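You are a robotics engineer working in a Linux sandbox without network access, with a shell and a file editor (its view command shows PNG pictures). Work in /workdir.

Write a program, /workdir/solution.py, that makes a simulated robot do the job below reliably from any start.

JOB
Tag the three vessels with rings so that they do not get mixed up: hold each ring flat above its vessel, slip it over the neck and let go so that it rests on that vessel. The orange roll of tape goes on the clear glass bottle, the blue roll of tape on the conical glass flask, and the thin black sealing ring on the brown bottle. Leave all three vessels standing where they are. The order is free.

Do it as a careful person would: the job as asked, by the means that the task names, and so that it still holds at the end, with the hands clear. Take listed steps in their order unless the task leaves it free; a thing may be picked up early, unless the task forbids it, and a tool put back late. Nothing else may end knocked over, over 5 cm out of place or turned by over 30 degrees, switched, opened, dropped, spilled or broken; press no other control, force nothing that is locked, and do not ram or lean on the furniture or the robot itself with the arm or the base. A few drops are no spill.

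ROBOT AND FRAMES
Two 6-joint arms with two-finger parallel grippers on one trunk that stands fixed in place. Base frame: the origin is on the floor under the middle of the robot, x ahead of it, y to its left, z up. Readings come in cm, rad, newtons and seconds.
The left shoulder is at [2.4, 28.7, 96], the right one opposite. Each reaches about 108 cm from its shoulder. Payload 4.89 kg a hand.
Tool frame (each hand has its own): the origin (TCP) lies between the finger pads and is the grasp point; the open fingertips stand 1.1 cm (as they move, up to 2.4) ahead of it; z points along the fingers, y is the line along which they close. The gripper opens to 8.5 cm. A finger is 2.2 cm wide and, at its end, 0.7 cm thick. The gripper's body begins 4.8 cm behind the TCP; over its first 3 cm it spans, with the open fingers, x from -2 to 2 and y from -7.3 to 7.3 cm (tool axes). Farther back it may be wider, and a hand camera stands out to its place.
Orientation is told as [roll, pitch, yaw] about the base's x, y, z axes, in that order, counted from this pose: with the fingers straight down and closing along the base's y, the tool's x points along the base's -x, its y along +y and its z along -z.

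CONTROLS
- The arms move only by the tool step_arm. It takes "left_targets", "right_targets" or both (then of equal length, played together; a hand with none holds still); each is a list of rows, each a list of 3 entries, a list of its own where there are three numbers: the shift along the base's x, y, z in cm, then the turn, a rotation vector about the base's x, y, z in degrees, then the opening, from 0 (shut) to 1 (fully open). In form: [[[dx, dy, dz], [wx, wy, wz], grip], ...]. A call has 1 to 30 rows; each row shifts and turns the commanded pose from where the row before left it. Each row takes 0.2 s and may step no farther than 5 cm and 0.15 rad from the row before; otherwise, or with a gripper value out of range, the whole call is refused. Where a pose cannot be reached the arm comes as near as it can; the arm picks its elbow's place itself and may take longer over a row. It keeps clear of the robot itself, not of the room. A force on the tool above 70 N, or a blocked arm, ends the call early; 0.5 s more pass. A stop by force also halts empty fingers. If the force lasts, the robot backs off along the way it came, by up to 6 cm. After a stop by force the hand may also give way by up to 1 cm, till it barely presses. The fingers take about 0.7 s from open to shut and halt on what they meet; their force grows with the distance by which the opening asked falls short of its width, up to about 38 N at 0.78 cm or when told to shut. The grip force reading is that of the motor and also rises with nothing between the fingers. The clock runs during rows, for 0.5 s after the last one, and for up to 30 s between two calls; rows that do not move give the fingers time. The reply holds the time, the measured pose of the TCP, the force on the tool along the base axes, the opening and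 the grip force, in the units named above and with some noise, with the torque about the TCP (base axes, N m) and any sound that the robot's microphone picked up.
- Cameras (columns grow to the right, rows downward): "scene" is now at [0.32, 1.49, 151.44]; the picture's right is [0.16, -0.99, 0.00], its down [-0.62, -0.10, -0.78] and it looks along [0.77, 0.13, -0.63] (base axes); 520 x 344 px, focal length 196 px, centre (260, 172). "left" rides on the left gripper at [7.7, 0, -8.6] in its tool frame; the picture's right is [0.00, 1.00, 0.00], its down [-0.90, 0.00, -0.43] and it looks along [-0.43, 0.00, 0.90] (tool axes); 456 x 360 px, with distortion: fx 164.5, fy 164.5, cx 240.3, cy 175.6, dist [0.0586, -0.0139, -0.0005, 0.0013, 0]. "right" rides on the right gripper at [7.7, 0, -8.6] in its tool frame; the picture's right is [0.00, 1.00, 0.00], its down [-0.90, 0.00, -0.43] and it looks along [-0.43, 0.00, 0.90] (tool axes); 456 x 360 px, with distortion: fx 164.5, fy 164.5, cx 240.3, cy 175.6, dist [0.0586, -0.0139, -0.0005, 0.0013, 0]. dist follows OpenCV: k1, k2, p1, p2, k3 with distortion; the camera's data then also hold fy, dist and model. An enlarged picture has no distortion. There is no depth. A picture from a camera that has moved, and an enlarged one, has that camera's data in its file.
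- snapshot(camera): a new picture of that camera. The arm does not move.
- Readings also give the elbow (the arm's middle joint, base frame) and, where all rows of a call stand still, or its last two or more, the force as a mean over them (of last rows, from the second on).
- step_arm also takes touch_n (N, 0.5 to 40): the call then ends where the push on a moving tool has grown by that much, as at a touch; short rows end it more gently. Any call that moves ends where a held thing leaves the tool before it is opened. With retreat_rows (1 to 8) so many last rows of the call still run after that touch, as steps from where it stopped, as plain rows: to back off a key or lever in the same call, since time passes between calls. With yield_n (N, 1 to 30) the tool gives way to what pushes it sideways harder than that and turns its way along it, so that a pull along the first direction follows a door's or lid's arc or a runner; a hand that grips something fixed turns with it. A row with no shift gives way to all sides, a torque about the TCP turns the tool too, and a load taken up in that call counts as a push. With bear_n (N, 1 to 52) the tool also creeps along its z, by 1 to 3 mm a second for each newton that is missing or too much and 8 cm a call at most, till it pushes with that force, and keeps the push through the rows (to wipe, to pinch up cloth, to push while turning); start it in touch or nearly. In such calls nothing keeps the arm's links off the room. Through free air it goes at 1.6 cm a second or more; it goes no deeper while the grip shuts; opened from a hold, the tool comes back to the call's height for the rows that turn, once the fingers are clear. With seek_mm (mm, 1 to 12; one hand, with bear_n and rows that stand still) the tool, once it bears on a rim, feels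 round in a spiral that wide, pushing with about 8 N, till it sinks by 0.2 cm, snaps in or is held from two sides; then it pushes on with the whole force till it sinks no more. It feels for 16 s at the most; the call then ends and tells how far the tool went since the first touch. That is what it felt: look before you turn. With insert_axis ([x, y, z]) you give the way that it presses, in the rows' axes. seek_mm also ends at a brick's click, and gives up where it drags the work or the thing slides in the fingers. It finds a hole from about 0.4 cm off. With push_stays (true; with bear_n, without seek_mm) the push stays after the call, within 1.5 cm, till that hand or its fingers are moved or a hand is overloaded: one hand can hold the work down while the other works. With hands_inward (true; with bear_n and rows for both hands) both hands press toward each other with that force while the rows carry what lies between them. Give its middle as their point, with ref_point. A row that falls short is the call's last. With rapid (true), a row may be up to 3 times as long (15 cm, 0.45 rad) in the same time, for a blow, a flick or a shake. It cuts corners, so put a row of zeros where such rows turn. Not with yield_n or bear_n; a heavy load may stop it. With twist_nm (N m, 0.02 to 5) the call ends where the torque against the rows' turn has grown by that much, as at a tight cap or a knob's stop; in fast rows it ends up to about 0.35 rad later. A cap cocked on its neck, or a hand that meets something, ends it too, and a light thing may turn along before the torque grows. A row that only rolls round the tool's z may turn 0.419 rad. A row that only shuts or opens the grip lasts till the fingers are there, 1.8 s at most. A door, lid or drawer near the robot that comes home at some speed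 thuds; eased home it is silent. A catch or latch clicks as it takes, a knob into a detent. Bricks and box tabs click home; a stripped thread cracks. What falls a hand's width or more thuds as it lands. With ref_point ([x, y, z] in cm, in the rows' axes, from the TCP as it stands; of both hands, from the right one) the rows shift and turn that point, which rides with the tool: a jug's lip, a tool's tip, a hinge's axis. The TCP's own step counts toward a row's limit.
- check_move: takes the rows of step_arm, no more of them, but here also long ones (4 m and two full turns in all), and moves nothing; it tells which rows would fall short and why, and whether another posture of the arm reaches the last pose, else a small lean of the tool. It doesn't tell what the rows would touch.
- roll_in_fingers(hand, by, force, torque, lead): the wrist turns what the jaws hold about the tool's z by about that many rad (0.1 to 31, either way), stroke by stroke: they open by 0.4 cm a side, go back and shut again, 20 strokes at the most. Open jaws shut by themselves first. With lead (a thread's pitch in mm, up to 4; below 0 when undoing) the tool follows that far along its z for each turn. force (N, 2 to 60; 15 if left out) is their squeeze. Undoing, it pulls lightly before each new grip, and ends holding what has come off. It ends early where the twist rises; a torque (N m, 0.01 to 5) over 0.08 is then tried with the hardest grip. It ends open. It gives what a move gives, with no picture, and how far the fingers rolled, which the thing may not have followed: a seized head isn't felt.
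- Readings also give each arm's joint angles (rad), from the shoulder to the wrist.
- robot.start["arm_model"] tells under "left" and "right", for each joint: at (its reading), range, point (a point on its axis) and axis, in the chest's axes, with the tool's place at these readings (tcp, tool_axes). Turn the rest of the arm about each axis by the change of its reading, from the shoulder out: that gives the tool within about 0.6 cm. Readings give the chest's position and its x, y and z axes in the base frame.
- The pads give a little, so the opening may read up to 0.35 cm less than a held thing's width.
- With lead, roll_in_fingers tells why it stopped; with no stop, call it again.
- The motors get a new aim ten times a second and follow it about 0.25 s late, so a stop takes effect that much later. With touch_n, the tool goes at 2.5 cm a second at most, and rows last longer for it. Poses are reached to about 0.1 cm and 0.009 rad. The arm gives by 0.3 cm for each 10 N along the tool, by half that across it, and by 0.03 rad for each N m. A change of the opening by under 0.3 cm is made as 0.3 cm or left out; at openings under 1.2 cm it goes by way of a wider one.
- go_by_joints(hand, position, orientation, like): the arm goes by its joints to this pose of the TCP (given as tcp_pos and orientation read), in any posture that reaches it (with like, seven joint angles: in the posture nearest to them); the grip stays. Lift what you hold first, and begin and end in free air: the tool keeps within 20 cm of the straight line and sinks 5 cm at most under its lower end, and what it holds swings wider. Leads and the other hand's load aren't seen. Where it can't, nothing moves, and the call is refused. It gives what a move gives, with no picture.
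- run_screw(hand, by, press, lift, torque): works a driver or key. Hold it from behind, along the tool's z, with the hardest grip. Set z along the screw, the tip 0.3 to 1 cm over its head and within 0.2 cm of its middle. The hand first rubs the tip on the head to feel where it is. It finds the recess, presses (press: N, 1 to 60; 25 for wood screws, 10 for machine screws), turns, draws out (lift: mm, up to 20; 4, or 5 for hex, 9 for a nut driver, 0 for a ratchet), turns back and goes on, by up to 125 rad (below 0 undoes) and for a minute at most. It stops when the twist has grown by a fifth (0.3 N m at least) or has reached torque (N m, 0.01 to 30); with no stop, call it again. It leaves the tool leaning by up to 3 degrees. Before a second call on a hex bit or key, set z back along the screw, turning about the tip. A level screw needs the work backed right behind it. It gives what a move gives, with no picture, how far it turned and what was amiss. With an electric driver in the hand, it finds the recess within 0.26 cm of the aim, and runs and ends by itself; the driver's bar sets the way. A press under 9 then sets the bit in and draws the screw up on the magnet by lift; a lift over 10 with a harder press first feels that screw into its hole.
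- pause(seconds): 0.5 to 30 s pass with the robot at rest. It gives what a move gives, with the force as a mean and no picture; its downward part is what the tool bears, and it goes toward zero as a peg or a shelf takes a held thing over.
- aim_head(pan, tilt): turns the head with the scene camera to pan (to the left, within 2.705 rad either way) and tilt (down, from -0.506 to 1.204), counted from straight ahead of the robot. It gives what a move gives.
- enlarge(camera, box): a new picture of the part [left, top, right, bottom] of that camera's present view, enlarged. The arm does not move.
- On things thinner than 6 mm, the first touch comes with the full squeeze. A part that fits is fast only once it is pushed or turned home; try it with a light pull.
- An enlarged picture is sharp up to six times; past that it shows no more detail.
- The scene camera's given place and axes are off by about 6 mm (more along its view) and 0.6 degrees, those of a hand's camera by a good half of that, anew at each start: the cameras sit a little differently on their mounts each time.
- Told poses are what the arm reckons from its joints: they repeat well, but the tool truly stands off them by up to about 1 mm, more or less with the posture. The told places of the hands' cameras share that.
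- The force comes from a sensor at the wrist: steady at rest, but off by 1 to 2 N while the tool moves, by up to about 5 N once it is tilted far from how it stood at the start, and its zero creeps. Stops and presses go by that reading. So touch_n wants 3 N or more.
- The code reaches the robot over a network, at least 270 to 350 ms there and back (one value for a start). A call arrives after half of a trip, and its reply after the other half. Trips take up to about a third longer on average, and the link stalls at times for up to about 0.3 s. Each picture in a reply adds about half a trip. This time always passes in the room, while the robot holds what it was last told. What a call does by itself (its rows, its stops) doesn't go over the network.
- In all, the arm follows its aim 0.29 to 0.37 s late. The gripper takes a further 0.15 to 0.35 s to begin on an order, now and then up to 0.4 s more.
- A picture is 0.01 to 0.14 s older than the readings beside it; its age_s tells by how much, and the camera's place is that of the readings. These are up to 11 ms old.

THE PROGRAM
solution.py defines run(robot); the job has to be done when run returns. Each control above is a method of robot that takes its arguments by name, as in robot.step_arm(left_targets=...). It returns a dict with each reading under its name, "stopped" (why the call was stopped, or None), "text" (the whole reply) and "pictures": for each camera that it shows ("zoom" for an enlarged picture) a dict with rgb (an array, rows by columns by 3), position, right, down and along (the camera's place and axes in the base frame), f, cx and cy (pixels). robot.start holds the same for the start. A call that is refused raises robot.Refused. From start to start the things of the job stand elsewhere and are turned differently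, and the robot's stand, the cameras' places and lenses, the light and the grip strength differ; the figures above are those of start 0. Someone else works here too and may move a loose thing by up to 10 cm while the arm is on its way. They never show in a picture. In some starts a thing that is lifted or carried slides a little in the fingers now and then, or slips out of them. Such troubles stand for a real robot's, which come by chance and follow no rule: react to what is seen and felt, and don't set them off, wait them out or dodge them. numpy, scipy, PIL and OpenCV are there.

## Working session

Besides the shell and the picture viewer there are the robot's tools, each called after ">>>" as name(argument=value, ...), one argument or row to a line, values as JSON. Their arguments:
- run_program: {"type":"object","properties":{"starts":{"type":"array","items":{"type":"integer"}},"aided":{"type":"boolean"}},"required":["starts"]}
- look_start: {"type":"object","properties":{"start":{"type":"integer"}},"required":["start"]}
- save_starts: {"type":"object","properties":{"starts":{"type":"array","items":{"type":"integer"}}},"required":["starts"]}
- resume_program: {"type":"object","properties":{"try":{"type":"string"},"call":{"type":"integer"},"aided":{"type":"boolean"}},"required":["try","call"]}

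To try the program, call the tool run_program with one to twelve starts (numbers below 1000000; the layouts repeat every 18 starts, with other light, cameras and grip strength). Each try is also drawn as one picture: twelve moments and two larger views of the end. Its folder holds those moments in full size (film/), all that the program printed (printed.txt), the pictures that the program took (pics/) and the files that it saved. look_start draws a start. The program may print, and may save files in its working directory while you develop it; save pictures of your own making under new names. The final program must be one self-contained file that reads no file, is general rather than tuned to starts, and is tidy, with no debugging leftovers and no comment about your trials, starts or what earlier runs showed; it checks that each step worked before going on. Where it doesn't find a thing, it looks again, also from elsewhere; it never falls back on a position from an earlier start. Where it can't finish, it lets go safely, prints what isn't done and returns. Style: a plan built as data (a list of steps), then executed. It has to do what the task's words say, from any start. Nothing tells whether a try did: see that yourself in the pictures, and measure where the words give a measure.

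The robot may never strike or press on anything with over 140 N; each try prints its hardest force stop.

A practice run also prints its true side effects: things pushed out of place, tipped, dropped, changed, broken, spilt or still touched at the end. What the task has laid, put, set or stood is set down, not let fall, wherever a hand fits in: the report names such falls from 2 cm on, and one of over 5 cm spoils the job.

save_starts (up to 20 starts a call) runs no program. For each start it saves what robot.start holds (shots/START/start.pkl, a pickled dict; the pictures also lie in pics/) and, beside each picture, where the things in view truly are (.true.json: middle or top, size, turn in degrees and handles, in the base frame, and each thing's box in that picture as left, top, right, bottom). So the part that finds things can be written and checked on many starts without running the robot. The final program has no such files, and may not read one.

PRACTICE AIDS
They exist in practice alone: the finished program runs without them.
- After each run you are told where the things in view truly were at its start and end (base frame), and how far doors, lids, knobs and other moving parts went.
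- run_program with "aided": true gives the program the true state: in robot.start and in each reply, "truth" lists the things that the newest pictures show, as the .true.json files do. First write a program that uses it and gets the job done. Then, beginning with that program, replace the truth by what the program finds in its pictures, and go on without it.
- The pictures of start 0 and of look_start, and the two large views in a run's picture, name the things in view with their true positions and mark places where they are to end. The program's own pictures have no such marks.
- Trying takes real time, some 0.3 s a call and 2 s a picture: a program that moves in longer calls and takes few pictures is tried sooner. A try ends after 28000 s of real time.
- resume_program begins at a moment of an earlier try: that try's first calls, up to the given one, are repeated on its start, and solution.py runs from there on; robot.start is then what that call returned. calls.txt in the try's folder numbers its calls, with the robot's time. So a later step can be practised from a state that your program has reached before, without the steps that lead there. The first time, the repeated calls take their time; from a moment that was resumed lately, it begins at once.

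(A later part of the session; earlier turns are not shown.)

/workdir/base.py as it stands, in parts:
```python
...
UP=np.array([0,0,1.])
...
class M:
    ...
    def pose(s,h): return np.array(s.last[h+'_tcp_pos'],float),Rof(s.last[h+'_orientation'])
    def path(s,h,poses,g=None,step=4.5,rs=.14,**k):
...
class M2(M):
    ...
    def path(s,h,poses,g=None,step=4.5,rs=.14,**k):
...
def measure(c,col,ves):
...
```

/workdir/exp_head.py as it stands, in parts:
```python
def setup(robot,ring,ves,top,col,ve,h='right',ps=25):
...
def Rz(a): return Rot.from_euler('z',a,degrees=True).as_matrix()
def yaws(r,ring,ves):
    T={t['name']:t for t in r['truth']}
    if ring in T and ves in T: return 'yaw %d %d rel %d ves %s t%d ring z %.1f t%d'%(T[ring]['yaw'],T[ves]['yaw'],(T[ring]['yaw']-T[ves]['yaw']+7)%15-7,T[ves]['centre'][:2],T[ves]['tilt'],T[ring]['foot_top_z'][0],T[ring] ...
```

>>> run_program(
  starts=[1],
  aided=true,
)

```text
start 1: the program ran to its end; ended at 303 s after 158 calls; force stops 0; side effects: tape n27 is still touched; picture: runs/010_start1/film.png
truly, at the start (base frame, cm): polyimide tape middle [58.1, -4.3, 90.9], turned -164.0 degrees; di water bottle middle [76.5, -31.6, 98.4], turned -18.0 degrees; blue cleanroom tape middle [59.4, 27.2, 90.9], turned 132.0 degrees; conical flask middle [82.0, -4.5, 97.2], turned -155.0 degrees; vacuum centring ring middle [78.5, -17.8, 90.3], turned -163.0 degrees; anisole bottle middle [76.7, 15.6, 97.2], turned -63.0 degrees
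truly, at the end (base frame, cm): polyimide tape middle [58.1, -4.3, 90.9], turned -164.0 degrees; di water bottle middle [76.5, -31.6, 98.4], turned -18.0 degrees; blue cleanroom tape middle [81.7, -5.0, 106.5], turned 129.0 degrees; conical flask middle [81.7, -4.9, 97.2], turned -157.0 degrees; vacuum centring ring middle [78.5, -17.8, 90.3], turned -163.0 degrees; anisole bottle middle [76.7, 15.6, 97.2], turned -63.0 degrees; wire bonder plug middle [110.0, -11.9, 97.5], turned 180.0 degrees; wire bonder cord middle [110.0, -3.1, 91.7]; wire bonder bond lever middle [94.2, 34.0, 101.1], turned to -0.0 degrees (shut 0.0, open 50.0); wire bonder middle [114.5, 23.9, 110.2], turned 180.0 degrees; wire bonder clamp middle [111.5, 27.7, 104.1], turned to 0.0 degrees (shut 0.0, open 60.0)
truly, parts that move: bonder logbook cover turns from 0 (shut) to 175 (open) degrees: -0 at the start, -0 to -0 on the way, -0 at the end; wire bonder bond lever turns from 0 (shut) to 50 (open) degrees: -0 at the start, -0 to -0 on the way, -0 at the end; wire bonder clamp turns from 0 (shut) to 60 (open) degrees: 0 at the start, 0 to 0 on the way, 0 at the end
.  ] yaw 112 -156 rel -2 ves [81.8, -4.6] t0 ring z 103.5 t0
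13.0 pass [-0.05  0.   -0.86] [-0.6, -0.1, -1.2] after [-0.    -0.001] tilt [-0.01 -0.01] yaw 113 -156 rel -1 ves [81.8, -4.6] t0 ring z 103.6 t0
14.0 STOP [-0.11  0.   -0.  ] [-0.8, 0.7, 0.3] after [-0.038  0.018] tilt [-0.    0.01] yaw 115 -155 rel 0 ves [81.7, -4.7] t0 ring z 104.5 t0
15.0 STOP [-0.08 -0.13  0.01] [-0.6, 0.2, 0.3] after [-0.093 -0.145] tilt [ 0.01 -0.  ] yaw 115 -155 rel 0 ves [81.7, -4.6] t0 ring z 104.5 t0
16.0 pass [-0.01 -0.   -1.  ] [-1.0, 0.0, -1.2] after [-0.007  0.003] tilt [ 0.02 -0.  ] yaw 116 -155 rel 1 ves [81.7, -4.6] t0 ring z 103.5 t0
17.0 pass [-0.04  0.   -0.95] [-0.8, 0.1, -0.9] after [-0.007  0.001] tilt [0.02 0.  ] yaw 117 -155 rel 2 ves [81.7, -4.6] t0 ring z 103.5 t0
18.0 STOP [-0.09 -0.04 -0.02] [-1.0, 0.0, -0.1] after [-0.057 -0.024] tilt [-0.   -0.01] yaw 118 -154 rel 2 ves [81.7, -4.6] t0 ring z 104.5 t0
19.0 STOP [0.02 0.03 0.01] [-0.9, -0.1, -0.7] after [0.005 0.025] tilt [ 0.01 -0.  ] yaw 119 -154 rel 3 ves [81.6, -4.6] t0 ring z 104.5 t0
20.0 STOP [ 0.02  0.01 -0.  ] [-0.4, -0.1, -1.0] after [0.002 0.005] tilt [ 0.02 -0.  ] yaw 120 -154 rel 4 ves [81.6, -4.6] t0 ring z 104.5 t0
21.0 STOP [-0.04  0.   -0.02] [-0.7, -0.2, -1.2] after [-0.016  0.008] tilt [ 0. -0.] yaw 121 -154 rel 5 ves [81.6, -4.6] t0 ring z 104.5 t0
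22.0 STOP [-0.02 -0.06 -0.  ] [-0.7, -0.5, -0.8] after [0.002 0.003] tilt [ 0.02 -0.  ] yaw 122 -154 rel 6 ves [81.6, -4.7] t0 ring z 104.5 t0
23.0 STOP [-0.04 -0.06 -0.02] [-0.9, -0.4, -1.0] after [-0.034 -0.01 ] tilt [-0.   -0.01] yaw 123 -155 rel -7 ves [81.6, -4.7] t0 ring z 104.5 t0
24.0 STOP [-0.01 -0.03  0.01] [-0.4, 0.1, 0.0] after [ 0.01  -0.002] tilt [ 0.01 -0.01] yaw 124 -155 rel -6 ves [81.6, -4.7] t0 ring z 104.5 t0
25.0 STOP [ 0.02 -0.01 -0.02] [-1.4, -0.3, -0.3] after [-0.016 -0.018] tilt [ 0. -0.] yaw 125 -155 rel -5 ves [81.6, -4.7] t0 ring z 104.5 t0
26.0 STOP [-0.05 -0.05  0.01] [-0.5, 0.3, -0.2] after [-0.003 -0.001] tilt [0.   0.01] yaw 126 -155 rel -4 ves [81.6, -4.8] t0 ring z 104.5 t0
27.0 pass [-0.01  0.   -0.98] [-0.7, 0.1, -1.4] after [-0.013  0.003] tilt [ 0.02 -0.01] yaw 127 -155 rel -3 ves [81.6, -4.8] t0 ring z 103.5 t1
28.0 pass [-0.01 -0.05 -0.92] [-1.0, 0.1, -1.1] after [-0.012  0.001] tilt [ 0.03 -0.02] yaw 128 -156 rel -1 ves [81.6, -4.8] t0 ring z 103.5 t1
29.0 STOP [-0.05 -0.15 -0.02] [-0.4, -0.6, -0.9] after [ 0.021 -0.068] tilt [ 0.01 -0.02] yaw 129 -157 rel 1 ves [81.7, -4.9] t0 ring z 104.5 t0
```

```bash
cd /workdir; head -14 runs/010_start1/printed.txt
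```

```text
grip 16.5 [59.29, 26.99, 92.35] [0.0, 0.698, -2.023] F [-0.4, -0.7, -0.6] T [0.14, -0.03, -0.06] gap 6.28 33.5 q6 2.798 []
0.0 pass [-0.03  0.02 -1.  ] [-1.1, -0.2, -0.7] after [-0.008 -0.004] tilt [0.01 0.01] yaw 100 -155 rel 0 ves [82.0, -4.5] t0 ring z 103.5 t0
1.0 STOP [-0.11  0.04 -0.02] [-1.5, 0.2, 1.2] after [-0.078  0.028] tilt [-0.01  0.01] yaw 101 -155 rel 1 ves [81.9, -4.5] t0 ring z 104.5 t0
2.0 STOP [-0.03 -0.04 -0.02] [-0.6, 0.0, 0.2] after [-0.008 -0.03 ] tilt [ 0.01 -0.01] yaw 103 -155 rel 3 ves [81.9, -4.6] t0 ring z 104.5 t0
3.0 STOP [-0.05 -0.09 -0.01] [-1.1, -0.5, 0.1] after [-0.023 -0.061] tilt [-0. -0.] yaw 103 -156 rel 4 ves [81.9, -4.6] t0 ring z 104.5 t0
4.0 STOP [-0.05  0.02 -0.01] [-1.2, -0.6, -0.8] after [-0.017 -0.001] tilt [-0.  0.] yaw 104 -155 rel 4 ves [81.9, -4.6] t0 ring z 104.5 t0
5.0 STOP [-0.06 -0.02  0.01] [-1.3, 0.1, -0.1] after [-0.014 -0.014] tilt [0.01 0.  ] yaw 105 -155 rel 5 ves [81.9, -4.6] t0 ring z 104.5 t0
6.0 STOP [-0.01 -0.07 -0.  ] [-1.3, 0.1, -0.4] after [ 0.005 -0.02 ] tilt [-0.01 -0.  ] yaw 106 -156 rel 7 ves [81.9, -4.6] t0 ring z 104.5 t0
7.0 STOP [ 0.04 -0.02 -0.02] [-0.9, 0.1, -0.5] after [0.037 0.   ] tilt [0.01 0.01] yaw 107 -156 rel -7 ves [81.9, -4.6] t0 ring z 104.5 t0
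8.0 STOP [-0.01 -0.03  0.01] [-0.9, 0.3, -0.3] after [ 0.005 -0.012] tilt [ 0. -0.] yaw 108 -156 rel -6 ves [81.9, -4.6] t0 ring z 104.5 t0
9.0 STOP [-0.01 -0.02 -0.  ] [-1.2, 0.2, -0.6] after [-0.008 -0.012] tilt [0. 0.] yaw 109 -156 rel -5 ves [81.9, -4.6] t0 ring z 104.5 t0
10.0 STOP [-0.04 -0.03 -0.01] [-0.8, 0.3, -0.2] after [-0.001  0.001] tilt [0.01 0.01] yaw 110 -156 rel -4 ves [81.8, -4.6] t0 ring z 104.5 t0
11.0 pass [-0.03  0.01 -0.97] [-1.4, -0.5, -1.0] after [-0.003  0.004] tilt [ 0.01 -0.01] yaw 111 -156 rel -3 ves [81.8, -4.6] t0 ring z 103.5 t0
12.0 pass [-0.03  0.01 -0.94] [-0.9, 0.0, -1.4] after [-0.004  0.003] tilt [ 0.01 -0.  ] yaw 112 -156 rel -2 ves [81.8, -4.6] t0 ring z 103.5 t0
```

```bash
cd /workdir; cat base.py exp_head.py > solution.py; cat >> solution.py <<'E'
def run(robot):
    ring,ves,h='blue cleanroom tape','conical flask','right'
    m,Rb,offt,L=setup(robot,ring,ves,14.5,-1,'f',ps=35)
    def look():
        r=robot.enlarge(camera=h,box=[180,172,300,266]); return measure(r['pictures']['zoom'],-1,'f'),r
    for al,F,tw in [(a,F,t) for a,F in ((4,3),(4,6),(2.5,4)) for t in (0,4,8,12)]:
        R=Rz(tw-5)@Rb; off=R@offt
        m.path(h,[(L+off+[0,0,1.2],R),(L+off+[0,0,.8],R)],step=.3)
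        q,r2=look(); L=np.r_[m.pose(h)[0][:2]-(q['bot']-q['lip'])-off[:2],L[2]]
        print('==',al,F,yaws(r2,ring,ves))
        hd=np.r_[R[:2,0],0]; dirv=hd/np.linalg.norm(hd)
        Q=Rot.from_rotvec(np.cross(UP,dirv)*np.radians(al)).as_matrix()
        ctr=lambda:m.pose(h)[0]-m.pose(h)[1]@offt-L
        def say(t): print('   ',t,m.last['time'],np.round(ctr(),2),m.last['right_force'],yaws(m.last,ring,ves),(m.last['stopped'] or '')[:60])
        m.path(h,[(L+.08*dirv+[0,0,.45]+Q@off,Q@R),(L+.08*dirv+[0,0,-.3]+Q@off,Q@R)],step=.12,touch_n=3); say('touch')
        m.path(h,[(m.cmd[h][0]-.16*dirv,m.cmd[h][1])]); say('nest')
        for k in range(4):
            ref=-m.pose(h)[1]@offt
            m.last=robot.step_arm(right_targets=[[[0,0,0],[0,0,1.5],0]]*4,bear_n=F,insert_axis=[0,0,-1],ref_point=[float(x) for x in ref]); say('twist')
            if k==0 and tw==0: print(m.last['text'][:400])
            m.cmd[h]=m.pose(h)
            if ctr()[2]<-.4: break
        p=m.cmd[h][0]; m.path(h,[([p[0],p[1],L[2]+off[2]+1],m.cmd[h][1])],step=.3)
E
```

```text
(no output)
```

>>> run_program(
  starts=[1],
  aided=true,
)

```text
start 1: the program ran to its end; ended at 190 s after 104 calls; force stops 0; side effects: flask was pushed out of place; tape n27 is still touched; picture: runs/011_start1/film.png
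truly, at the start (base frame, cm): polyimide tape middle [58.1, -4.3, 90.9], turned -164.0 degrees; di water bottle middle [76.5, -31.6, 98.4], turned -18.0 degrees; blue cleanroom tape middle [59.4, 27.2, 90.9], turned 132.0 degrees; conical flask middle [82.0, -4.5, 97.2], turned -155.0 degrees; vacuum centring ring middle [78.5, -17.8, 90.3], turned -163.0 degrees; anisole bottle middle [76.7, 15.6, 97.2], turned -63.0 degrees
truly, at the end (base frame, cm): polyimide tape middle [58.1, -4.3, 90.9], turned -164.0 degrees; di water bottle middle [76.5, -31.6, 98.4], turned -18.0 degrees; blue cleanroom tape middle [81.5, -3.5, 106.2], turned 138.0 degrees; conical flask middle [81.7, -3.6, 97.2], turned -92.0 degrees; vacuum centring ring middle [78.5, -17.8, 90.3], turned -163.0 degrees; anisole bottle middle [76.7, 15.6, 97.2], turned -63.0 degrees; wire bonder plug middle [110.0, -11.9, 97.5], turned 180.0 degrees; wire bonder cord middle [110.0, -3.1, 91.7]; wire bonder bond lever middle [94.2, 34.0, 101.1], turned to -0.0 degrees (shut 0.0, open 50.0); wire bonder middle [114.5, 23.9, 110.2], turned 180.0 degrees; wire bonder clamp middle [111.5, 27.7, 104.1], turned to 0.0 degrees (shut 0.0, open 60.0)
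truly, parts that move: bonder logbook cover turns from 0 (shut) to 175 (open) degrees: -0 at the start, -0 to -0 on the way, -0 at the end; wire bonder bond lever turns from 0 (shut) to 50 (open) degrees: -0 at the start, -0 to -0 on the way, -0 at the end; wire bonder clamp turns from 0 (shut) to 60 (open) degrees: 0 at the start, 0 to 0 on the way, 0 at the end
n: [-0.002, 0.659, -2.316]
right_force: [-1.3, 0.7, 4.2]
    twist 142.1 [ 0.04  0.01 -0.48] [-1.6, 0.0, -0.8] yaw 115 -99 rel 4 ves [81.6, -3.6] t0 ring z 104.0 t1 
== 2.5 4 yaw 106 -99 rel -5 ves [81.6, -3.6] t0 ring z 105.1 t3
    touch 149.5 [ 0.07 -0.01 -0.01] [-1.0, -0.3, -1.5] yaw 106 -99 rel -5 ves [81.6, -3.6] t0 ring z 104.4 t1 stopped in row 11 (right hand): the force on the tool change
    nest 150.6 [-0.01 -0.09 -0.01] [-0.4, 0.2, -1.0] yaw 106 -99 rel -5 ves [81.6, -3.6] t0 ring z 104.4 t1 
    twist 152.5 [-0.12 -0.03 -0.02] [-0.4, 1.8, 4.1] yaw 112 -97 rel -1 ves [81.5, -3.5] t0 ring z 104.4 t1 
    twist 154.3 [-0.13 -0.08 -0.04] [-1.1, 1.8, 2.9] yaw 118 -95 rel 3 ves [81.5, -3.6] t0 ring z 104.4 t1 
    twist 156.0 [-0.12 -0.01 -0.05] [0.4, 0.3, 5.1] yaw 124 -90 rel 4 ves [81.5, -3.5] t0 ring z 104.4 t2 
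    twist 157.8 [-0.06 -0.09 -0.06] [-0.4, -0.4, 3.2] yaw 129 -84 rel 3 ves [81.5, -3.6] t0 ring z 104.3 t2 
== 2.5 4 yaw 110 -92 rel 7 ves [81.7, -3.6] t0 ring z 104.8 t3
    touch 164.7 [0.05 0.02 0.03] [-1.0, -0.3, -0.1] yaw 110 -92 rel 7 ves [81.7, -3.6] t0 ring z 104.5 t1 stopped in row 9 (right hand): the force on the tool changed
    nest 165.8 [-0.05 -0.05  0.03] [-0.7, 0.2, -1.3] yaw 110 -92 rel 7 ves [81.7, -3.6] t0 ring z 104.5 t1 
    twist 167.6 [ 0.01 -0.16  0.02] [-0.6, -1.4, 4.3] yaw 116 -92 rel -2 ves [81.7, -3.6] t0 ring z 104.5 t1 
    twist 169.4 [-0.02 -0.11  0.01] [-0.4, -0.9, 2.6] yaw 122 -92 rel 4 ves [81.7, -3.6] t0 ring z 104.4 t1 
    twist 171.1 [-0.01 -0.14  0.01] [-0.2, -2.2, 5.3] yaw 128 -92 rel -5 ves [81.7, -3.6] t0 ring z 104.4 t1 
    twist 172.9 [ 0.02 -0.2   0.01] [-0.2, -1.6, 3.4] yaw 134 -92 rel 1 ves [81.7, -3.5] t0 ring z 104.5 t1 
== 2.5 4 yaw 114 -92 rel -4 ves [81.6, -3.6] t0 ring z 104.8 t3
    touch 179.8 [-0.01  0.2   0.03] [-0.4, -0.3, -0.1] yaw 114 -92 rel -4 ves [81.6, -3.6] t0 ring z 104.5 t1 stopped in row 9 (right hand): the force on the tool changed
    nest 180.9 [-0.12  0.1   0.05] [-0.4, -0.3, -0.7] yaw 114 -92 rel -4 ves [81.6, -3.6] t0 ring z 104.5 t1 
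    twist 182.7 [-0.1   0.02  0.03] [-1.9, -0.8, 3.7] yaw 120 -92 rel 2 ves [81.7, -3.6] t0 ring z 104.5 t1 
    twist 184.4 [-0.13 -0.02 -0.01] [-1.3, -1.2, 4.4] yaw 126 -92 rel -7 ves [81.7, -3.6] t0 ring z 104.5 t1 
    twist 186.2 [-0.12  0.03 -0.01] [0.5, -0.5, 2.7] yaw 132 -92 rel -1 ves [81.7, -3.6] t0 ring z 104.5 t1 
    twist 188.0 [-0.1  -0.   -0.01] [0.0, -1.5, 2.9] yaw 138 -92 rel 5 ves [81.7, -3.6] t0 ring z 104.5 t1
```

```bash
cd /workdir; grep -v '^left_\|^right_' runs/011_start1/printed.txt | cut -c1-150 | head -64
```

```text
grip 16.5 [59.29, 26.94, 92.35] [0.004, 0.696, -1.876] F [-0.1, -0.9, -0.5] T [0.15, 0.0, -0.03] gap 6.55 34.4 q6 2.649 []
== 4 3 yaw 101 -155 rel 1 ves [82.0, -4.5] t0 ring z 105.3 t0
    touch 30.1 [ 0.02  0.11 -0.01] [-1.4, -0.3, 0.0] yaw 101 -155 rel 1 ves [82.0, -4.5] t0 ring z 104.2 t4 stopped in row 11 (right hand): the force 
    nest 31.3 [-0.08  0.   -0.02] [-0.6, -0.2, -1.1] yaw 101 -155 rel 1 ves [82.0, -4.5] t0 ring z 104.2 t4 
    twist 33.0 [-0.16  0.   -0.35] [-0.8, -0.3, 4.4] yaw 107 -152 rel 4 ves [81.9, -4.5] t0 ring z 103.9 t4 
time: 33.0
rig
    twist 34.8 [-0.1   0.   -0.36] [-0.5, 0.1, 1.9] yaw 113 -146 rel 4 ves [81.9, -4.5] t0 ring z 103.9 t4 
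    twist 36.6 [-0.12 -0.   -0.38] [0.1, -1.1, 4.1] yaw 119 -140 rel 4 ves [81.9, -4.5] t0 ring z 103.8 t4 
    twist 38.4 [-0.1   0.   -0.39] [-1.9, -0.9, 2.3] yaw 125 -134 rel 4 ves [81.9, -4.5] t0 ring z 103.8 t4 
== 4 3 yaw 105 -131 rel -4 ves [81.7, -4.7] t0 ring z 105.2 t0
    touch 45.6 [ 0.01  0.06 -0.06] [-1.2, -0.2, 0.1] yaw 105 -131 rel -4 ves [81.7, -4.7] t0 ring z 104.1 t4 stopped in row 10 (right hand): the force
    nest 46.8 [-0.06 -0.03 -0.07] [-0.6, 0.1, -0.4] yaw 105 -131 rel -4 ves [81.7, -4.7] t0 ring z 104.1 t4 
    twist 48.6 [-0.03 -0.04 -0.42] [-0.7, -0.2, -0.7] yaw 111 -131 rel 2 ves [81.7, -4.7] t0 ring z 103.8 t4 
== 4 3 yaw 109 -131 rel 0 ves [81.7, -4.7] t0 ring z 105.3 t0
    touch 55.7 [ 0.    0.02 -0.02] [-1.3, -0.7, -0.3] yaw 109 -131 rel 0 ves [81.7, -4.7] t0 ring z 104.2 t4 stopped in row 11 (right hand): the force
    nest 56.9 [-0.1  -0.08  0.03] [-0.5, -0.3, -0.3] yaw 109 -131 rel 0 ves [81.7, -4.8] t0 ring z 104.2 t4 
    twist 58.7 [-0.11 -0.13 -0.36] [-1.5, -0.1, 2.3] yaw 115 -128 rel 3 ves [81.6, -4.8] t0 ring z 103.8 t4 
    twist 60.4 [-0.11 -0.01 -0.4 ] [-0.8, 0.2, 3.5] yaw 121 -122 rel 3 ves [81.6, -4.7] t0 ring z 103.8 t4 
    twist 62.2 [-0.11 -0.12 -0.41] [-0.5, 0.3, 4.4] yaw 127 -116 rel 3 ves [81.6, -4.8] t0 ring z 103.8 t4 
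== 4 3 yaw 113 -111 rel -1 ves [81.7, -4.5] t0 ring z 105.1 t0
    touch 69.4 [ 0.04  0.08 -0.03] [-1.0, -0.6, -0.5] yaw 114 -111 rel 0 ves [81.7, -4.5] t0 ring z 104.2 t4 stopped in row 10 (right hand): the force
    nest 70.6 [-0.04 -0.02 -0.05] [-0.6, -0.3, -1.1] yaw 114 -111 rel 0 ves [81.6, -4.5] t0 ring z 104.2 t4 
    twist 72.3 [-0.   -0.03 -0.43] [-0.6, -0.4, 2.5] yaw 120 -109 rel 4 ves [81.7, -4.5] t0 ring z 103.8 t4 
== 4 6 yaw 101 -111 rel 2 ves [81.9, -3.9] t0 ring z 105.0 t1
    touch 80.3 [0.04 0.09 0.01] [-1.0, -0.5, 0.4] yaw 101 -111 rel 2 ves [81.9, -3.9] t0 ring z 104.2 t4 stopped in row 13 (right hand): the force on 
    nest 81.5 [-0.13 -0.02  0.07] [-0.7, -0.1, -0.4] yaw 101 -111 rel 2 ves [81.8, -3.9] t1 ring z 104.3 t4 
    twist 83.2 [-0.11  0.01 -0.03] [0.5, 1.5, 6.8] yaw 107 -108 rel 5 ves [81.7, -3.9] t0 ring z 104.2 t3 
time: 83.2
right
    twist 85.0 [-0.11  0.06  0.  ] [0.5, 1.2, 5.8] yaw 113 -108 rel -4 ves [81.6, -3.9] t0 ring z 104.3 t3 
    twist 86.8 [-0.08 -0.03 -0.01] [0.4, 1.3, 6.6] yaw 119 -108 rel 2 ves [81.6, -3.9] t0 ring z 104.3 t2 
    twist 88.6 [-0.1   0.05  0.  ] [0.8, 0.8, 5.4] yaw 125 -108 rel -7 ves [81.6, -3.9] t1 ring z 104.4 t2 
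== 4 6 yaw 105 -108 rel 3 ves [81.7, -3.9] t0 ring z 104.8 t2
    touch 95.5 [ 0.03  0.   -0.14] [-1.4, -0.2, -1.0] yaw 105 -108 rel 3 ves [81.7, -3.9] t0 ring z 104.2 t2 stopped in row 9 (right hand): the force 
    nest 96.7 [-0.07 -0.09 -0.11] [-0.5, 0.1, -1.4] yaw 105 -108 rel 3 ves [81.6, -4.0] t0 ring z 104.2 t2 
    twist 98.5 [-0.11 -0.09 -0.88] [-0.9, 0.0, -0.1] yaw 111 -102 rel 3 ves [81.6, -4.0] t0 ring z 103.5 t3 
== 4 6 yaw 110 -102 rel 2 ves [81.6, -4.0] t0 ring z 105.2 t2
    touch 106.2 [ 0.04  0.02 -0.03] [-0.8, -0.1, 0.3] yaw 110 -102 rel 2 ves [81.6, -4.0] t0 ring z 104.3 t2 stopped in row 11 (right hand): the force
    nest 107.4 [-0.05 -0.07  0.01] [-1.0, 0.5, -0.7] yaw 110 -102 rel 2 ves [81.5, -4.0] t0 ring z 104.4 t2 
    twist 109.1 [-0.05 -0.02  0.03] [-0.1, 1.8, 7.0] yaw 116 -102 rel -7 ves [81.5, -4.1] t1 ring z 104.4 t2 
    twist 110.9 [-0.05 -0.03  0.  ] [0.4, 0.6, 5.8] yaw 121 -102 rel -2 ves [81.5, -4.0] t1 ring z 104.4 t1 
    twist 112.7 [ 0.   -0.04 -0.01] [0.5, 0.8, 5.8] yaw 127 -102 rel 4 ves [81.5, -4.0] t0 ring z 104.4 t1 
    twist 114.4 [-0.11 -0.13 -0.07] [-1.7, 0.4, 5.2] yaw 133 -98 rel 6 ves [81.4, -4.1] t0 ring z 104.3 t2 
== 4 6 yaw 114 -98 rel 2 ves [81.4, -4.1] t0 ring z 104.8 t2
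    touch 121.2 [ 0.12  0.12 -0.06] [-0.5, -0.6, -0.3] yaw 114 -98 rel 2 ves [81.4, -4.1] t0 ring z 104.3 t2 stopped in row 8 (right hand): the force 
    nest 122.3 [ 0.01 -0.   -0.01] [-0.5, -0.1, -0.7] yaw 114 -98 rel 2 ves [81.4, -4.2] t0 ring z 104.3 t2 
    twist 124.1 [ 0.07  0.06 -0.02] [0.5, 1.8, 5.7] yaw 119 -98 rel 7 ves [81.4, -4.2] t0 ring z 104.4 t2 
    twist 125.8 [ 0.02  0.04 -0.01] [1.0, 1.3, 6.2] yaw 126 -98 rel -1 ves [81.4, -4.2] t1 ring z 104.4 t2 
    twist 127.6 [ 0.02 -0.02 -0.05] [-0.2, 1.5, 5.8] yaw 132 -97 rel 4 ves [81.3, -4.2] t0 ring z 104.3 t2 
    twist 129.4 [-0.07 -0.09 -0.05] [-1.0, 0.4, 6.3] yaw 138 -91 rel 4 ves [81.3, -4.3] t0 ring z 104.3 t2 
== 2.5 4 yaw 102 -100 rel 7 ves [81.6, -3.5] t0 ring z 104.7 t3
    touch 137.4 [ 0.07  0.07 -0.  ] [-1.3, -0.4, -0.4] yaw 102 -100 rel 7 ves [81.6, -3.5] t0 ring z 104.4 t1 stopped in row 13 (right hand): the forc
    nest 138.6 [-0.04 -0.02 -0.02] [-1.0, -0.3, -1.5] yaw 102 -100 rel 7 ves [81.6, -3.5] t0 ring z 104.4 t1 
    twist 140.4 [ 0.    0.02 -0.03] [-1.3, 0.7, 4.2] yaw 108 -100 rel -2 ves [81.6, -3.5] t0 ring z 104.4 t1 
time: 140.4
    twist 142.1 [ 0.04  0.01 -0.48] [-1.6, 0.0, -0.8] yaw 115 -99 rel 4 ves [81.6, -3.6] t0 ring z 104.0 t1 
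== 2.5 4 yaw 106 -99 rel -5 ves [81.6, -3.6] t0 ring z 105.1 t3
    touch 149.5 [ 0.07 -0.01 -0.01] [-1.0, -0.3, -1.5] yaw 106 -99 rel -5 ves [81.6, -3.6] t0 ring z 104.4 t1 stopped in row 11 (right hand): the forc
    nest 150.6 [-0.01 -0.09 -0.01] [-0.4, 0.2, -1.0] yaw 106 -99 rel -5 ves [81.6, -3.6] t0 ring z 104.4 t1 
    twist 152.5 [-0.12 -0.03 -0.02] [-0.4, 1.8, 4.1] yaw 112 -97 rel -1 ves [81.5, -3.5] t0 ring z 104.4 t1 
    twist 154.3 [-0.13 -0.08 -0.04] [-1.1, 1.8, 2.9] yaw 118 -95 rel 3 ves [81.5, -3.6] t0 ring z 104.4 t1 
    twist 156.0 [-0.12 -0.01 -0.05] [0.4, 0.3, 5.1] yaw 124 -90 rel 4 ves [81.5, -3.5] t0 ring z 104.4 t2 
    twist 157.8 [-0.06 -0.09 -0.06] [-0.4, -0.4, 3.2] yaw 129 -84 rel 3 ves [81.5, -3.6] t0 ring z 104.3 t2 
```

```bash
cd /workdir; ls -la; ls runs shots; wc -l *.py; cat base.py
```

```text
total 100
drwxr-xr-x  6 agent agent  4096 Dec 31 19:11 .
drwxr-xr-x 22 root  root   4096 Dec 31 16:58 ..
-rw-r--r--  1 agent agent  9755 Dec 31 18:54 base.py
-rw-r--r--  1 agent agent  1480 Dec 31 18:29 dev.py
-rw-r--r--  1 agent agent  1285 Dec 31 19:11 exp_head.py
-rw-r--r--  1 agent agent  2857 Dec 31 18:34 fine.py
-rw-r--r--  1 agent agent  4182 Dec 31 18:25 kin.py
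-rw-r--r--  1 agent agent  1955 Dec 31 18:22 lib0.py
-rw-r--r--  1 agent agent  5806 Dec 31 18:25 lib1.py
-rw-r--r--  1 agent agent   752 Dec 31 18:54 m2.py
-rw-r--r--  1 agent agent   653 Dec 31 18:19 mont.py
drwxr-xr-x  2 agent agent  4096 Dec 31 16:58 pics
-rw-r--r--  1 agent agent   340 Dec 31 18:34 projv.py
drwxr-xr-x 12 agent agent  4096 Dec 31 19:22 runs
drwxr-xr-x 20 agent agent  4096 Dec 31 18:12 shots
-rw-r--r--  1 agent agent 12533 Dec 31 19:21 solution.py
drwxr-xr-x  3 agent agent  4096 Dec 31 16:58 start0
-rw-r--r--  1 agent agent   672 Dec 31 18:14 tr.py
runs:
002_start1
003_start1
004_start1
005_start1
006_start1
007_start1
008_start1
009_start0
010_start1
011_start1

shots:
0
1
10
11
12
13
14
15
16
17
2
3
4
5
6
7
8
9
  174 base.py
   33 dev.py
   24 exp_head.py
   48 fine.py
   69 kin.py
   40 lib0.py
  103 lib1.py
   16 m2.py
   13 mont.py
    7 projv.py
  221 solution.py
   13 tr.py
  761 total
import numpy as np, pickle
from scipy.spatial.transform import Rotation as Rot
R0=np.diag([-1.,1.,-1.])
def Rof(rpy): return Rot.from_euler('xyz',rpy).as_matrix()@R0
class A:
    def __init__(s,robot):
        s.r=robot; s.last=robot.start
        s.p={h:np.array(robot.start[h+'_tcp_pos'],float) for h in('left','right')}
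        s.R={h:Rof(robot.start[h+'_orientation']) for h in('left','right')}
        s.g={'left':1.,'right':1.}
        s.log=[]
    def rows(s,h,p,R,g=None,step=4.5,rs=0.14):
        if g is None: g=s.g[h]
        d=np.array(p,float)-s.p[h]; w=Rot.from_matrix(R@s.R[h].T).as_rotvec()
        n=max(1,int(np.ceil(max(np.linalg.norm(d)/step,np.linalg.norm(w)/rs))))
        s.p[h]=np.array(p,float); s.R[h]=R; s.g[h]=g
        return [[list(map(float,d/n)),list(map(float,np.degrees(w/n))),float(g)]]*n
    def move(s,h,p,R=None,g=None,step=4.5,**k):
        if R is None: R=s.R[h]
        rows=s.rows(h,p,R,g,step)
        for i in range(0,len(rows),30):
            r=s.r.step_arm(**{h+'_targets':rows[i:i+30]},**k)
            if r['stopped']: print('STOP',r['stopped']); break
        s.last=r
        return r
def proj(c,P):
    d=np.array(P,float)-c['position']
    x=d@c['right']/(d@c['along']); y=d@c['down']/(d@c['along'])
    if 'dist' in c:
        k1,k2,p1,p2,k3=c['dist']; r2=x*x+y*y; f=1+k1*r2+k2*r2*r2+k3*r2**3
        x,y=x*f+2*p1*x*y+p2*(r2+2*x*x), y*f+p1*(r2+2*y*y)+2*p2*x*y
    return np.array([c['cx']+c['f']*x,c['cy']+c.get('fy',c['f'])*y])
def toolR(heading,tilt):
    # camera on the 'heading' side, fingers lean towards heading
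    h=np.array([np.cos(heading),np.sin(heading),0]); up=np.array([0,0,1.])
    z=np.sin(tilt)*h-np.cos(tilt)*up; x=np.cos(tilt)*h+np.sin(tilt)*up
    return np.stack([x,np.cross(z,x),z],1)
def zoomat(robot,h,c,P,half):
    u=proj(c,P); hw=half; hh=half*c['rgb'].shape[0]/c['rgb'].shape[1]
    return robot.enlarge(camera=h,box=[int(u[0]-hw),int(u[1]-hh),int(u[0]+hw),int(u[1]+hh)])
import numpy as np
UP=np.array([0,0,1.])
def toolR(heading,tilt):
    h=np.array([np.cos(heading),np.sin(heading),0])
    z=np.sin(tilt)*h-np.cos(tilt)*UP; x=np.cos(tilt)*h+np.sin(tilt)*UP
    return np.stack([x,np.cross(z,x),z],1)
def tip(w): return 1.1+np.sqrt(5.75**2-(3.7-(8.5-w)/2)**2)-4.4
HB=[(0,s*y,z,r) for s in(1,-1) for y,z,r in((4.9,0,1.3),(5,-1.7,1.4),(5.5,-3.6,1.9),(5.6,-6,2.2),(5.3,-8,2.2),(2.3,-6.5,2.2))]
HB+=[(0,0,z,4.1) for z in(-10,-13,-16,-19,-22,-26)]+[(8.6,0,-9.6,2.1),(5.5,0,-11.2,1.3),(-4,0,-9.8,2.6)]
HB=np.array(HB,float)
class Kin:
    def __init__(s,start,h):
        m=start['arm_model'][h]; P=np.array(m['point'])+start['chest position']; A=np.array(m['axis'])
        s.base=P[0]; n=A[1]; tcp=np.array(m['tcp'])+start['chest position']; z=np.array(m['tool_axes'])[:,2]
        flat=lambda v:np.linalg.norm(v-(v@n)*n)
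        s.upper=flat(P[3]-P[0]); s.fore=flat(P[4]-P[3]); s.hand=(tcp-P[5])@z
        W=tcp-s.hand*z; s.link=np.linalg.norm(W-P[5]); s.side=(W-P[0])@n; s.fo=(P[3]-P[0])@n
    def plane(s,W):
        d=W-s.base; r=np.hypot(d[0],d[1])
        return np.arctan2(d[1],d[0])-np.arcsin(np.clip(s.side/r,-1,1))
    def solve(s,p,R):
        W=p-s.hand*R[:,2]; a=s.plane(W); u=np.array([np.cos(a),np.sin(a),0]); n=np.array([-u[1],u[0],0])
        a5=np.cross(R[:,2],n); a5/=np.linalg.norm(a5); W1=W-s.link*a5
        r=(W1-s.base)@u; h=W1[2]-s.base[2]; D=np.hypot(r,h)
        slack=s.upper+s.fore-D
        e=np.arctan2(h,r)+np.arccos(np.clip((s.upper**2+D*D-s.fore**2)/(2*s.upper*D),-1,1))
        E=s.base+s.upper*(np.cos(e)*u+np.sin(e)*UP)+s.fo*n; F=W1+(s.fo-s.side)*n
        q6=np.arctan2(np.cross(-a5,R[:,0])@R[:,2],-a5@R[:,0])
        t=np.linspace(0,1,12)[:,None]; t4=np.linspace(0,1,5)[:,None]
        balls=np.vstack([np.c_[p+HB[:,:3]@R.T,HB[:,3]],
            np.c_[W+t4*(W1-2*a5-W),np.full(5,4.2)],np.c_[W1+t4*(F-2*n*np.sign(s.side)-W1),np.full(5,4.3)],np.c_[E+t*(F-E),np.linspace(5.5,4.2,12)]])
        return slack,q6,balls,E
def cylgap(balls,c,r,top):
    dr=np.hypot(balls[:,0]-c[0],balls[:,1]-c[1])-r; dz=balls[:,2]-top
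    return (np.where((dr>0)&(dz>0),np.hypot(dr,dz),np.maximum(dr,dz))-balls[:,3]).min()
SH={'anisole bottle':[(3.4,10.5),(2.5,12),(1.3,14.5)],'conical flask':[(4.2,4),(3.2,8),(1.9,14.5)],'di water bottle':[(3.9,12.5),(1.9,16.8)],
 'polyimide tape':[(3.4,1.9)],'blue cleanroom tape':[(3.4,1.9)],'vacuum centring ring':[(2.9,.7)]}

class M:
    def __init__(s,robot):
        s.r=robot; s.last=robot.start; s.K={h:Kin(robot.start,h) for h in('left','right')}; s.g={'left':1.,'right':1.}
    def pose(s,h): return np.array(s.last[h+'_tcp_pos'],float),Rof(s.last[h+'_orientation'])
    def path(s,h,poses,g=None,step=4.5,rs=.14,**k):
        if g is not None: s.g[h]=g
        p,R=s.pose(h); rows=[]
        for q,Q in poses:
            d=np.array(q)-p; w=Rot.from_matrix(Q@R.T).as_rotvec()
            n=max(1,int(np.ceil(max(np.linalg.norm(d)/step,np.linalg.norm(w)/rs))))
            rows+=[[list(map(float,d/n)),list(map(float,np.degrees(w/n))),float(s.g[h])]]*n
            p,R=np.array(q,float),Q
        for i in range(0,len(rows),30):
            s.last=s.r.step_arm(**{h+'_targets':rows[i:i+30]},**k)
            if s.last['stopped']: print('STOP',s.last['stopped']); break
        return s.last
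    def grip(s,h,g):
        s.g[h]=g; s.last=s.r.step_arm(**{h+'_targets':[[[0,0,0],[0,0,0],g]]*2}); s.say(h,'grip')
    def say(s,h,t):
        r=s.last; print(t,r['time'],r[h+'_tcp_pos'],r[h+'_orientation'],'F',r[h+'_force'],'T',r[h+'_torque'],'gap',r[h+'_finger_gap'],r[h+'_grip_force'],'q6',r[h+'_joint angles'][-1], [l for l in r['text'].split('\n') if ':' not in l or 'sound' in l])
    def psi(s,h,p,psi,tilt):
        hd=0
        for _ in range(8):
            R=toolR(hd,tilt); hd=s.K[h].plane(np.array(p)-s.K[h].hand*R[:,2])+psi
        return toolR(hd,tilt)
class M2(M):
    def __init__(s,robot):
        M.__init__(s,robot); s.cmd={h:s.pose(h) for h in('left','right')}
    def path(s,h,poses,g=None,step=4.5,rs=.14,**k):
        if g is not None: s.g[h]=g
        p,R=s.cmd[h]; rows=[]
        for q,Q in poses:
            d=np.array(q)-p; w=Rot.from_matrix(Q@R.T).as_rotvec()
            n=max(1,int(np.ceil(max(np.linalg.norm(d)/step,np.linalg.norm(w)/rs)-1e-6)))
            rows+=[[list(map(float,d/n)),list(map(float,np.degrees(w/n))),float(s.g[h])]]*n
            p,R=np.array(q,float),Q
        s.cmd[h]=(p,R)
        for i in range(0,len(rows),30):
            s.last=s.r.step_arm(**{h+'_targets':rows[i:i+30]},**k)
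            if s.last['stopped']: s.cmd[h]=s.pose(h); break
        return s.last
import cv2
from scipy import ndimage
class View:
    def __init__(s,c):
        s.c=c; s.rgb=np.asarray(c['rgb'],np.float32); s.eye=np.array(c['position'],float)
    def sample(s,img,xy,z):
        P=np.concatenate([xy,np.full(xy.shape[:-1]+(1,),z)],-1)
        m=proj(s.c,P).astype(np.float32)
        return cv2.remap(img,m[...,0],m[...,1],cv2.INTER_LINEAR,borderMode=cv2.BORDER_REPLICATE)
def fitc(pts):
    ww=np.ones(len(pts)); m=pts.mean(0); q=pts-m
    for _ in range(12):
        A=np.c_[2*q,np.ones(len(q))]; b=(q*q).sum(1)
        x=np.linalg.lstsq(A*ww[:,None]**.5,b*ww**.5,rcond=None)[0]
        r=np.sqrt(x[2]+x[:2]@x[:2]); e=np.linalg.norm(q-x[:2],axis=1)-r
        sc=max(.012,1.5*np.median(abs(e))); ww=1/(1+(e/sc)**2)**2
    return x[:2]+m,r,np.mean(abs(e)<.04)
def search(v,img,c,z,marks,reach,scales,px=.04):
    # marks: (radius, kind) kind +1 rise outwards, -1 fall, 0 dark line
    n=int((max(r for r,_ in marks)*max(scales)+reach)/px)+4; g=np.arange(-n,n+1)*px
    X,Y=np.meshgrid(g,g,indexing='ij'); F=v.sample(cv2.GaussianBlur(img,(0,0),.8),np.stack([X,Y],-1)+c,z)
    k=int(reach/px); rr=np.hypot(X,Y)[k:-k,k:-k]; best=(-9e9,)
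    for s in scales:
        K=0
        for r,kind in marks:
            t=(rr-r*s)/(1.5*px); w=np.exp(-t*t/2)*(kind*t if kind else t*t-1)/np.maximum(rr,px); K=K+(w-w.mean())/abs(w).sum()
        S=cv2.matchTemplate(F,K.astype(np.float32),cv2.TM_CCORR); i=np.unravel_index(S.argmax(),S.shape)
        if S[i]>best[0]: best=(S[i],c+(np.array(i)-k)*px,s)
    return best
def trace(v,img,c,z,r,kind,spans=(.1,.06)):
    a=np.arange(120)*np.pi/60; d=np.c_[np.cos(a),np.sin(a)]
    for sp in spans:
        o=np.arange(-.25,.25,.005); P=v.sample(img,c+d[:,None]*(r+o)[None,:,None],z)
        S=kind*ndimage.gaussian_filter1d(P,4,axis=1,order=1) if kind else ndimage.gaussian_filter1d(P,8,axis=1,order=2)
        k=np.where(abs(o)<=sp,S,-9e9).argmax(1); c,r,q=fitc(c+d*(r+o[k])[:,None])
    return c,r,q
def measure(c,col,ves):
    v=View(c); zc=v.eye[2]; I=v.rgb; grey=np.log(I.mean(2)+15); hue=col*(I[...,0]-I[...,2])/(I.sum(2)+30)
    sc,c1,s=search(v,hue,v.eye[:2],zc-12,[(1.99,1),(3.39,-1)],1.2,np.arange(.9,1.12,.015))
    c1,r1,q1=trace(v,hue,c1,zc-12,1.99*s,1)
    d1=12*1.99/r1; top=v.eye[:2]+(c1-v.eye[:2])*d1/12
    _,c2,_=search(v,grey,top,zc-d1-1.9,[(1.99,-1)],.3,[1.],.02)
    c2,r2,q2=trace(v,grey,c2,zc-d1-1.9,1.99,-1,(.06,.05))
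    z0,r0={'f':(104.3,1.58),'b':(106.9,1.76)}[ves]
    s3,c3,s=search(v,grey,c2,z0,[(r0,0)],.8,np.arange(.96,1.05,.02),.03)
    c3,r3,q3=trace(v,grey,c3,z0,r0*s,0)
    return dict(d=d1,top=top,bot=c2,rb=r2,lip=c3,rl=r3,q=(q1,q2,q3,sc,s3),zb=zc-d1-1.9)
def fmt(m): return 'd %.2f zb %.2f rb %.3f rl %.3f tilt %s lip %s off %s q %s'%(m['d'],m['zb'],m['rb'],m['rl'],np.round(m['top']-m['bot'],3),np.round(m['lip'],3),np.round(m['bot']-m['lip'],3),np.round(m['q'],2))
def proj(c,P):
    d=np.array(P,float)-c['position']
    z=d@c['along']; x=d@c['right']/z; y=d@c['down']/z
    if 'dist' in c:
        k1,k2,p1,p2,k3=c['dist']; r2=x*x+y*y; f=1+k1*r2+k2*r2*r2+k3*r2**3
        x,y=x*f+2*p1*x*y+p2*(r2+2*x*x), y*f+p1*(r2+2*y*y)+2*p2*x*y
    return np.stack([c['cx']+c['f']*x,c['cy']+c.get('fy',c['f'])*y],-1)
```

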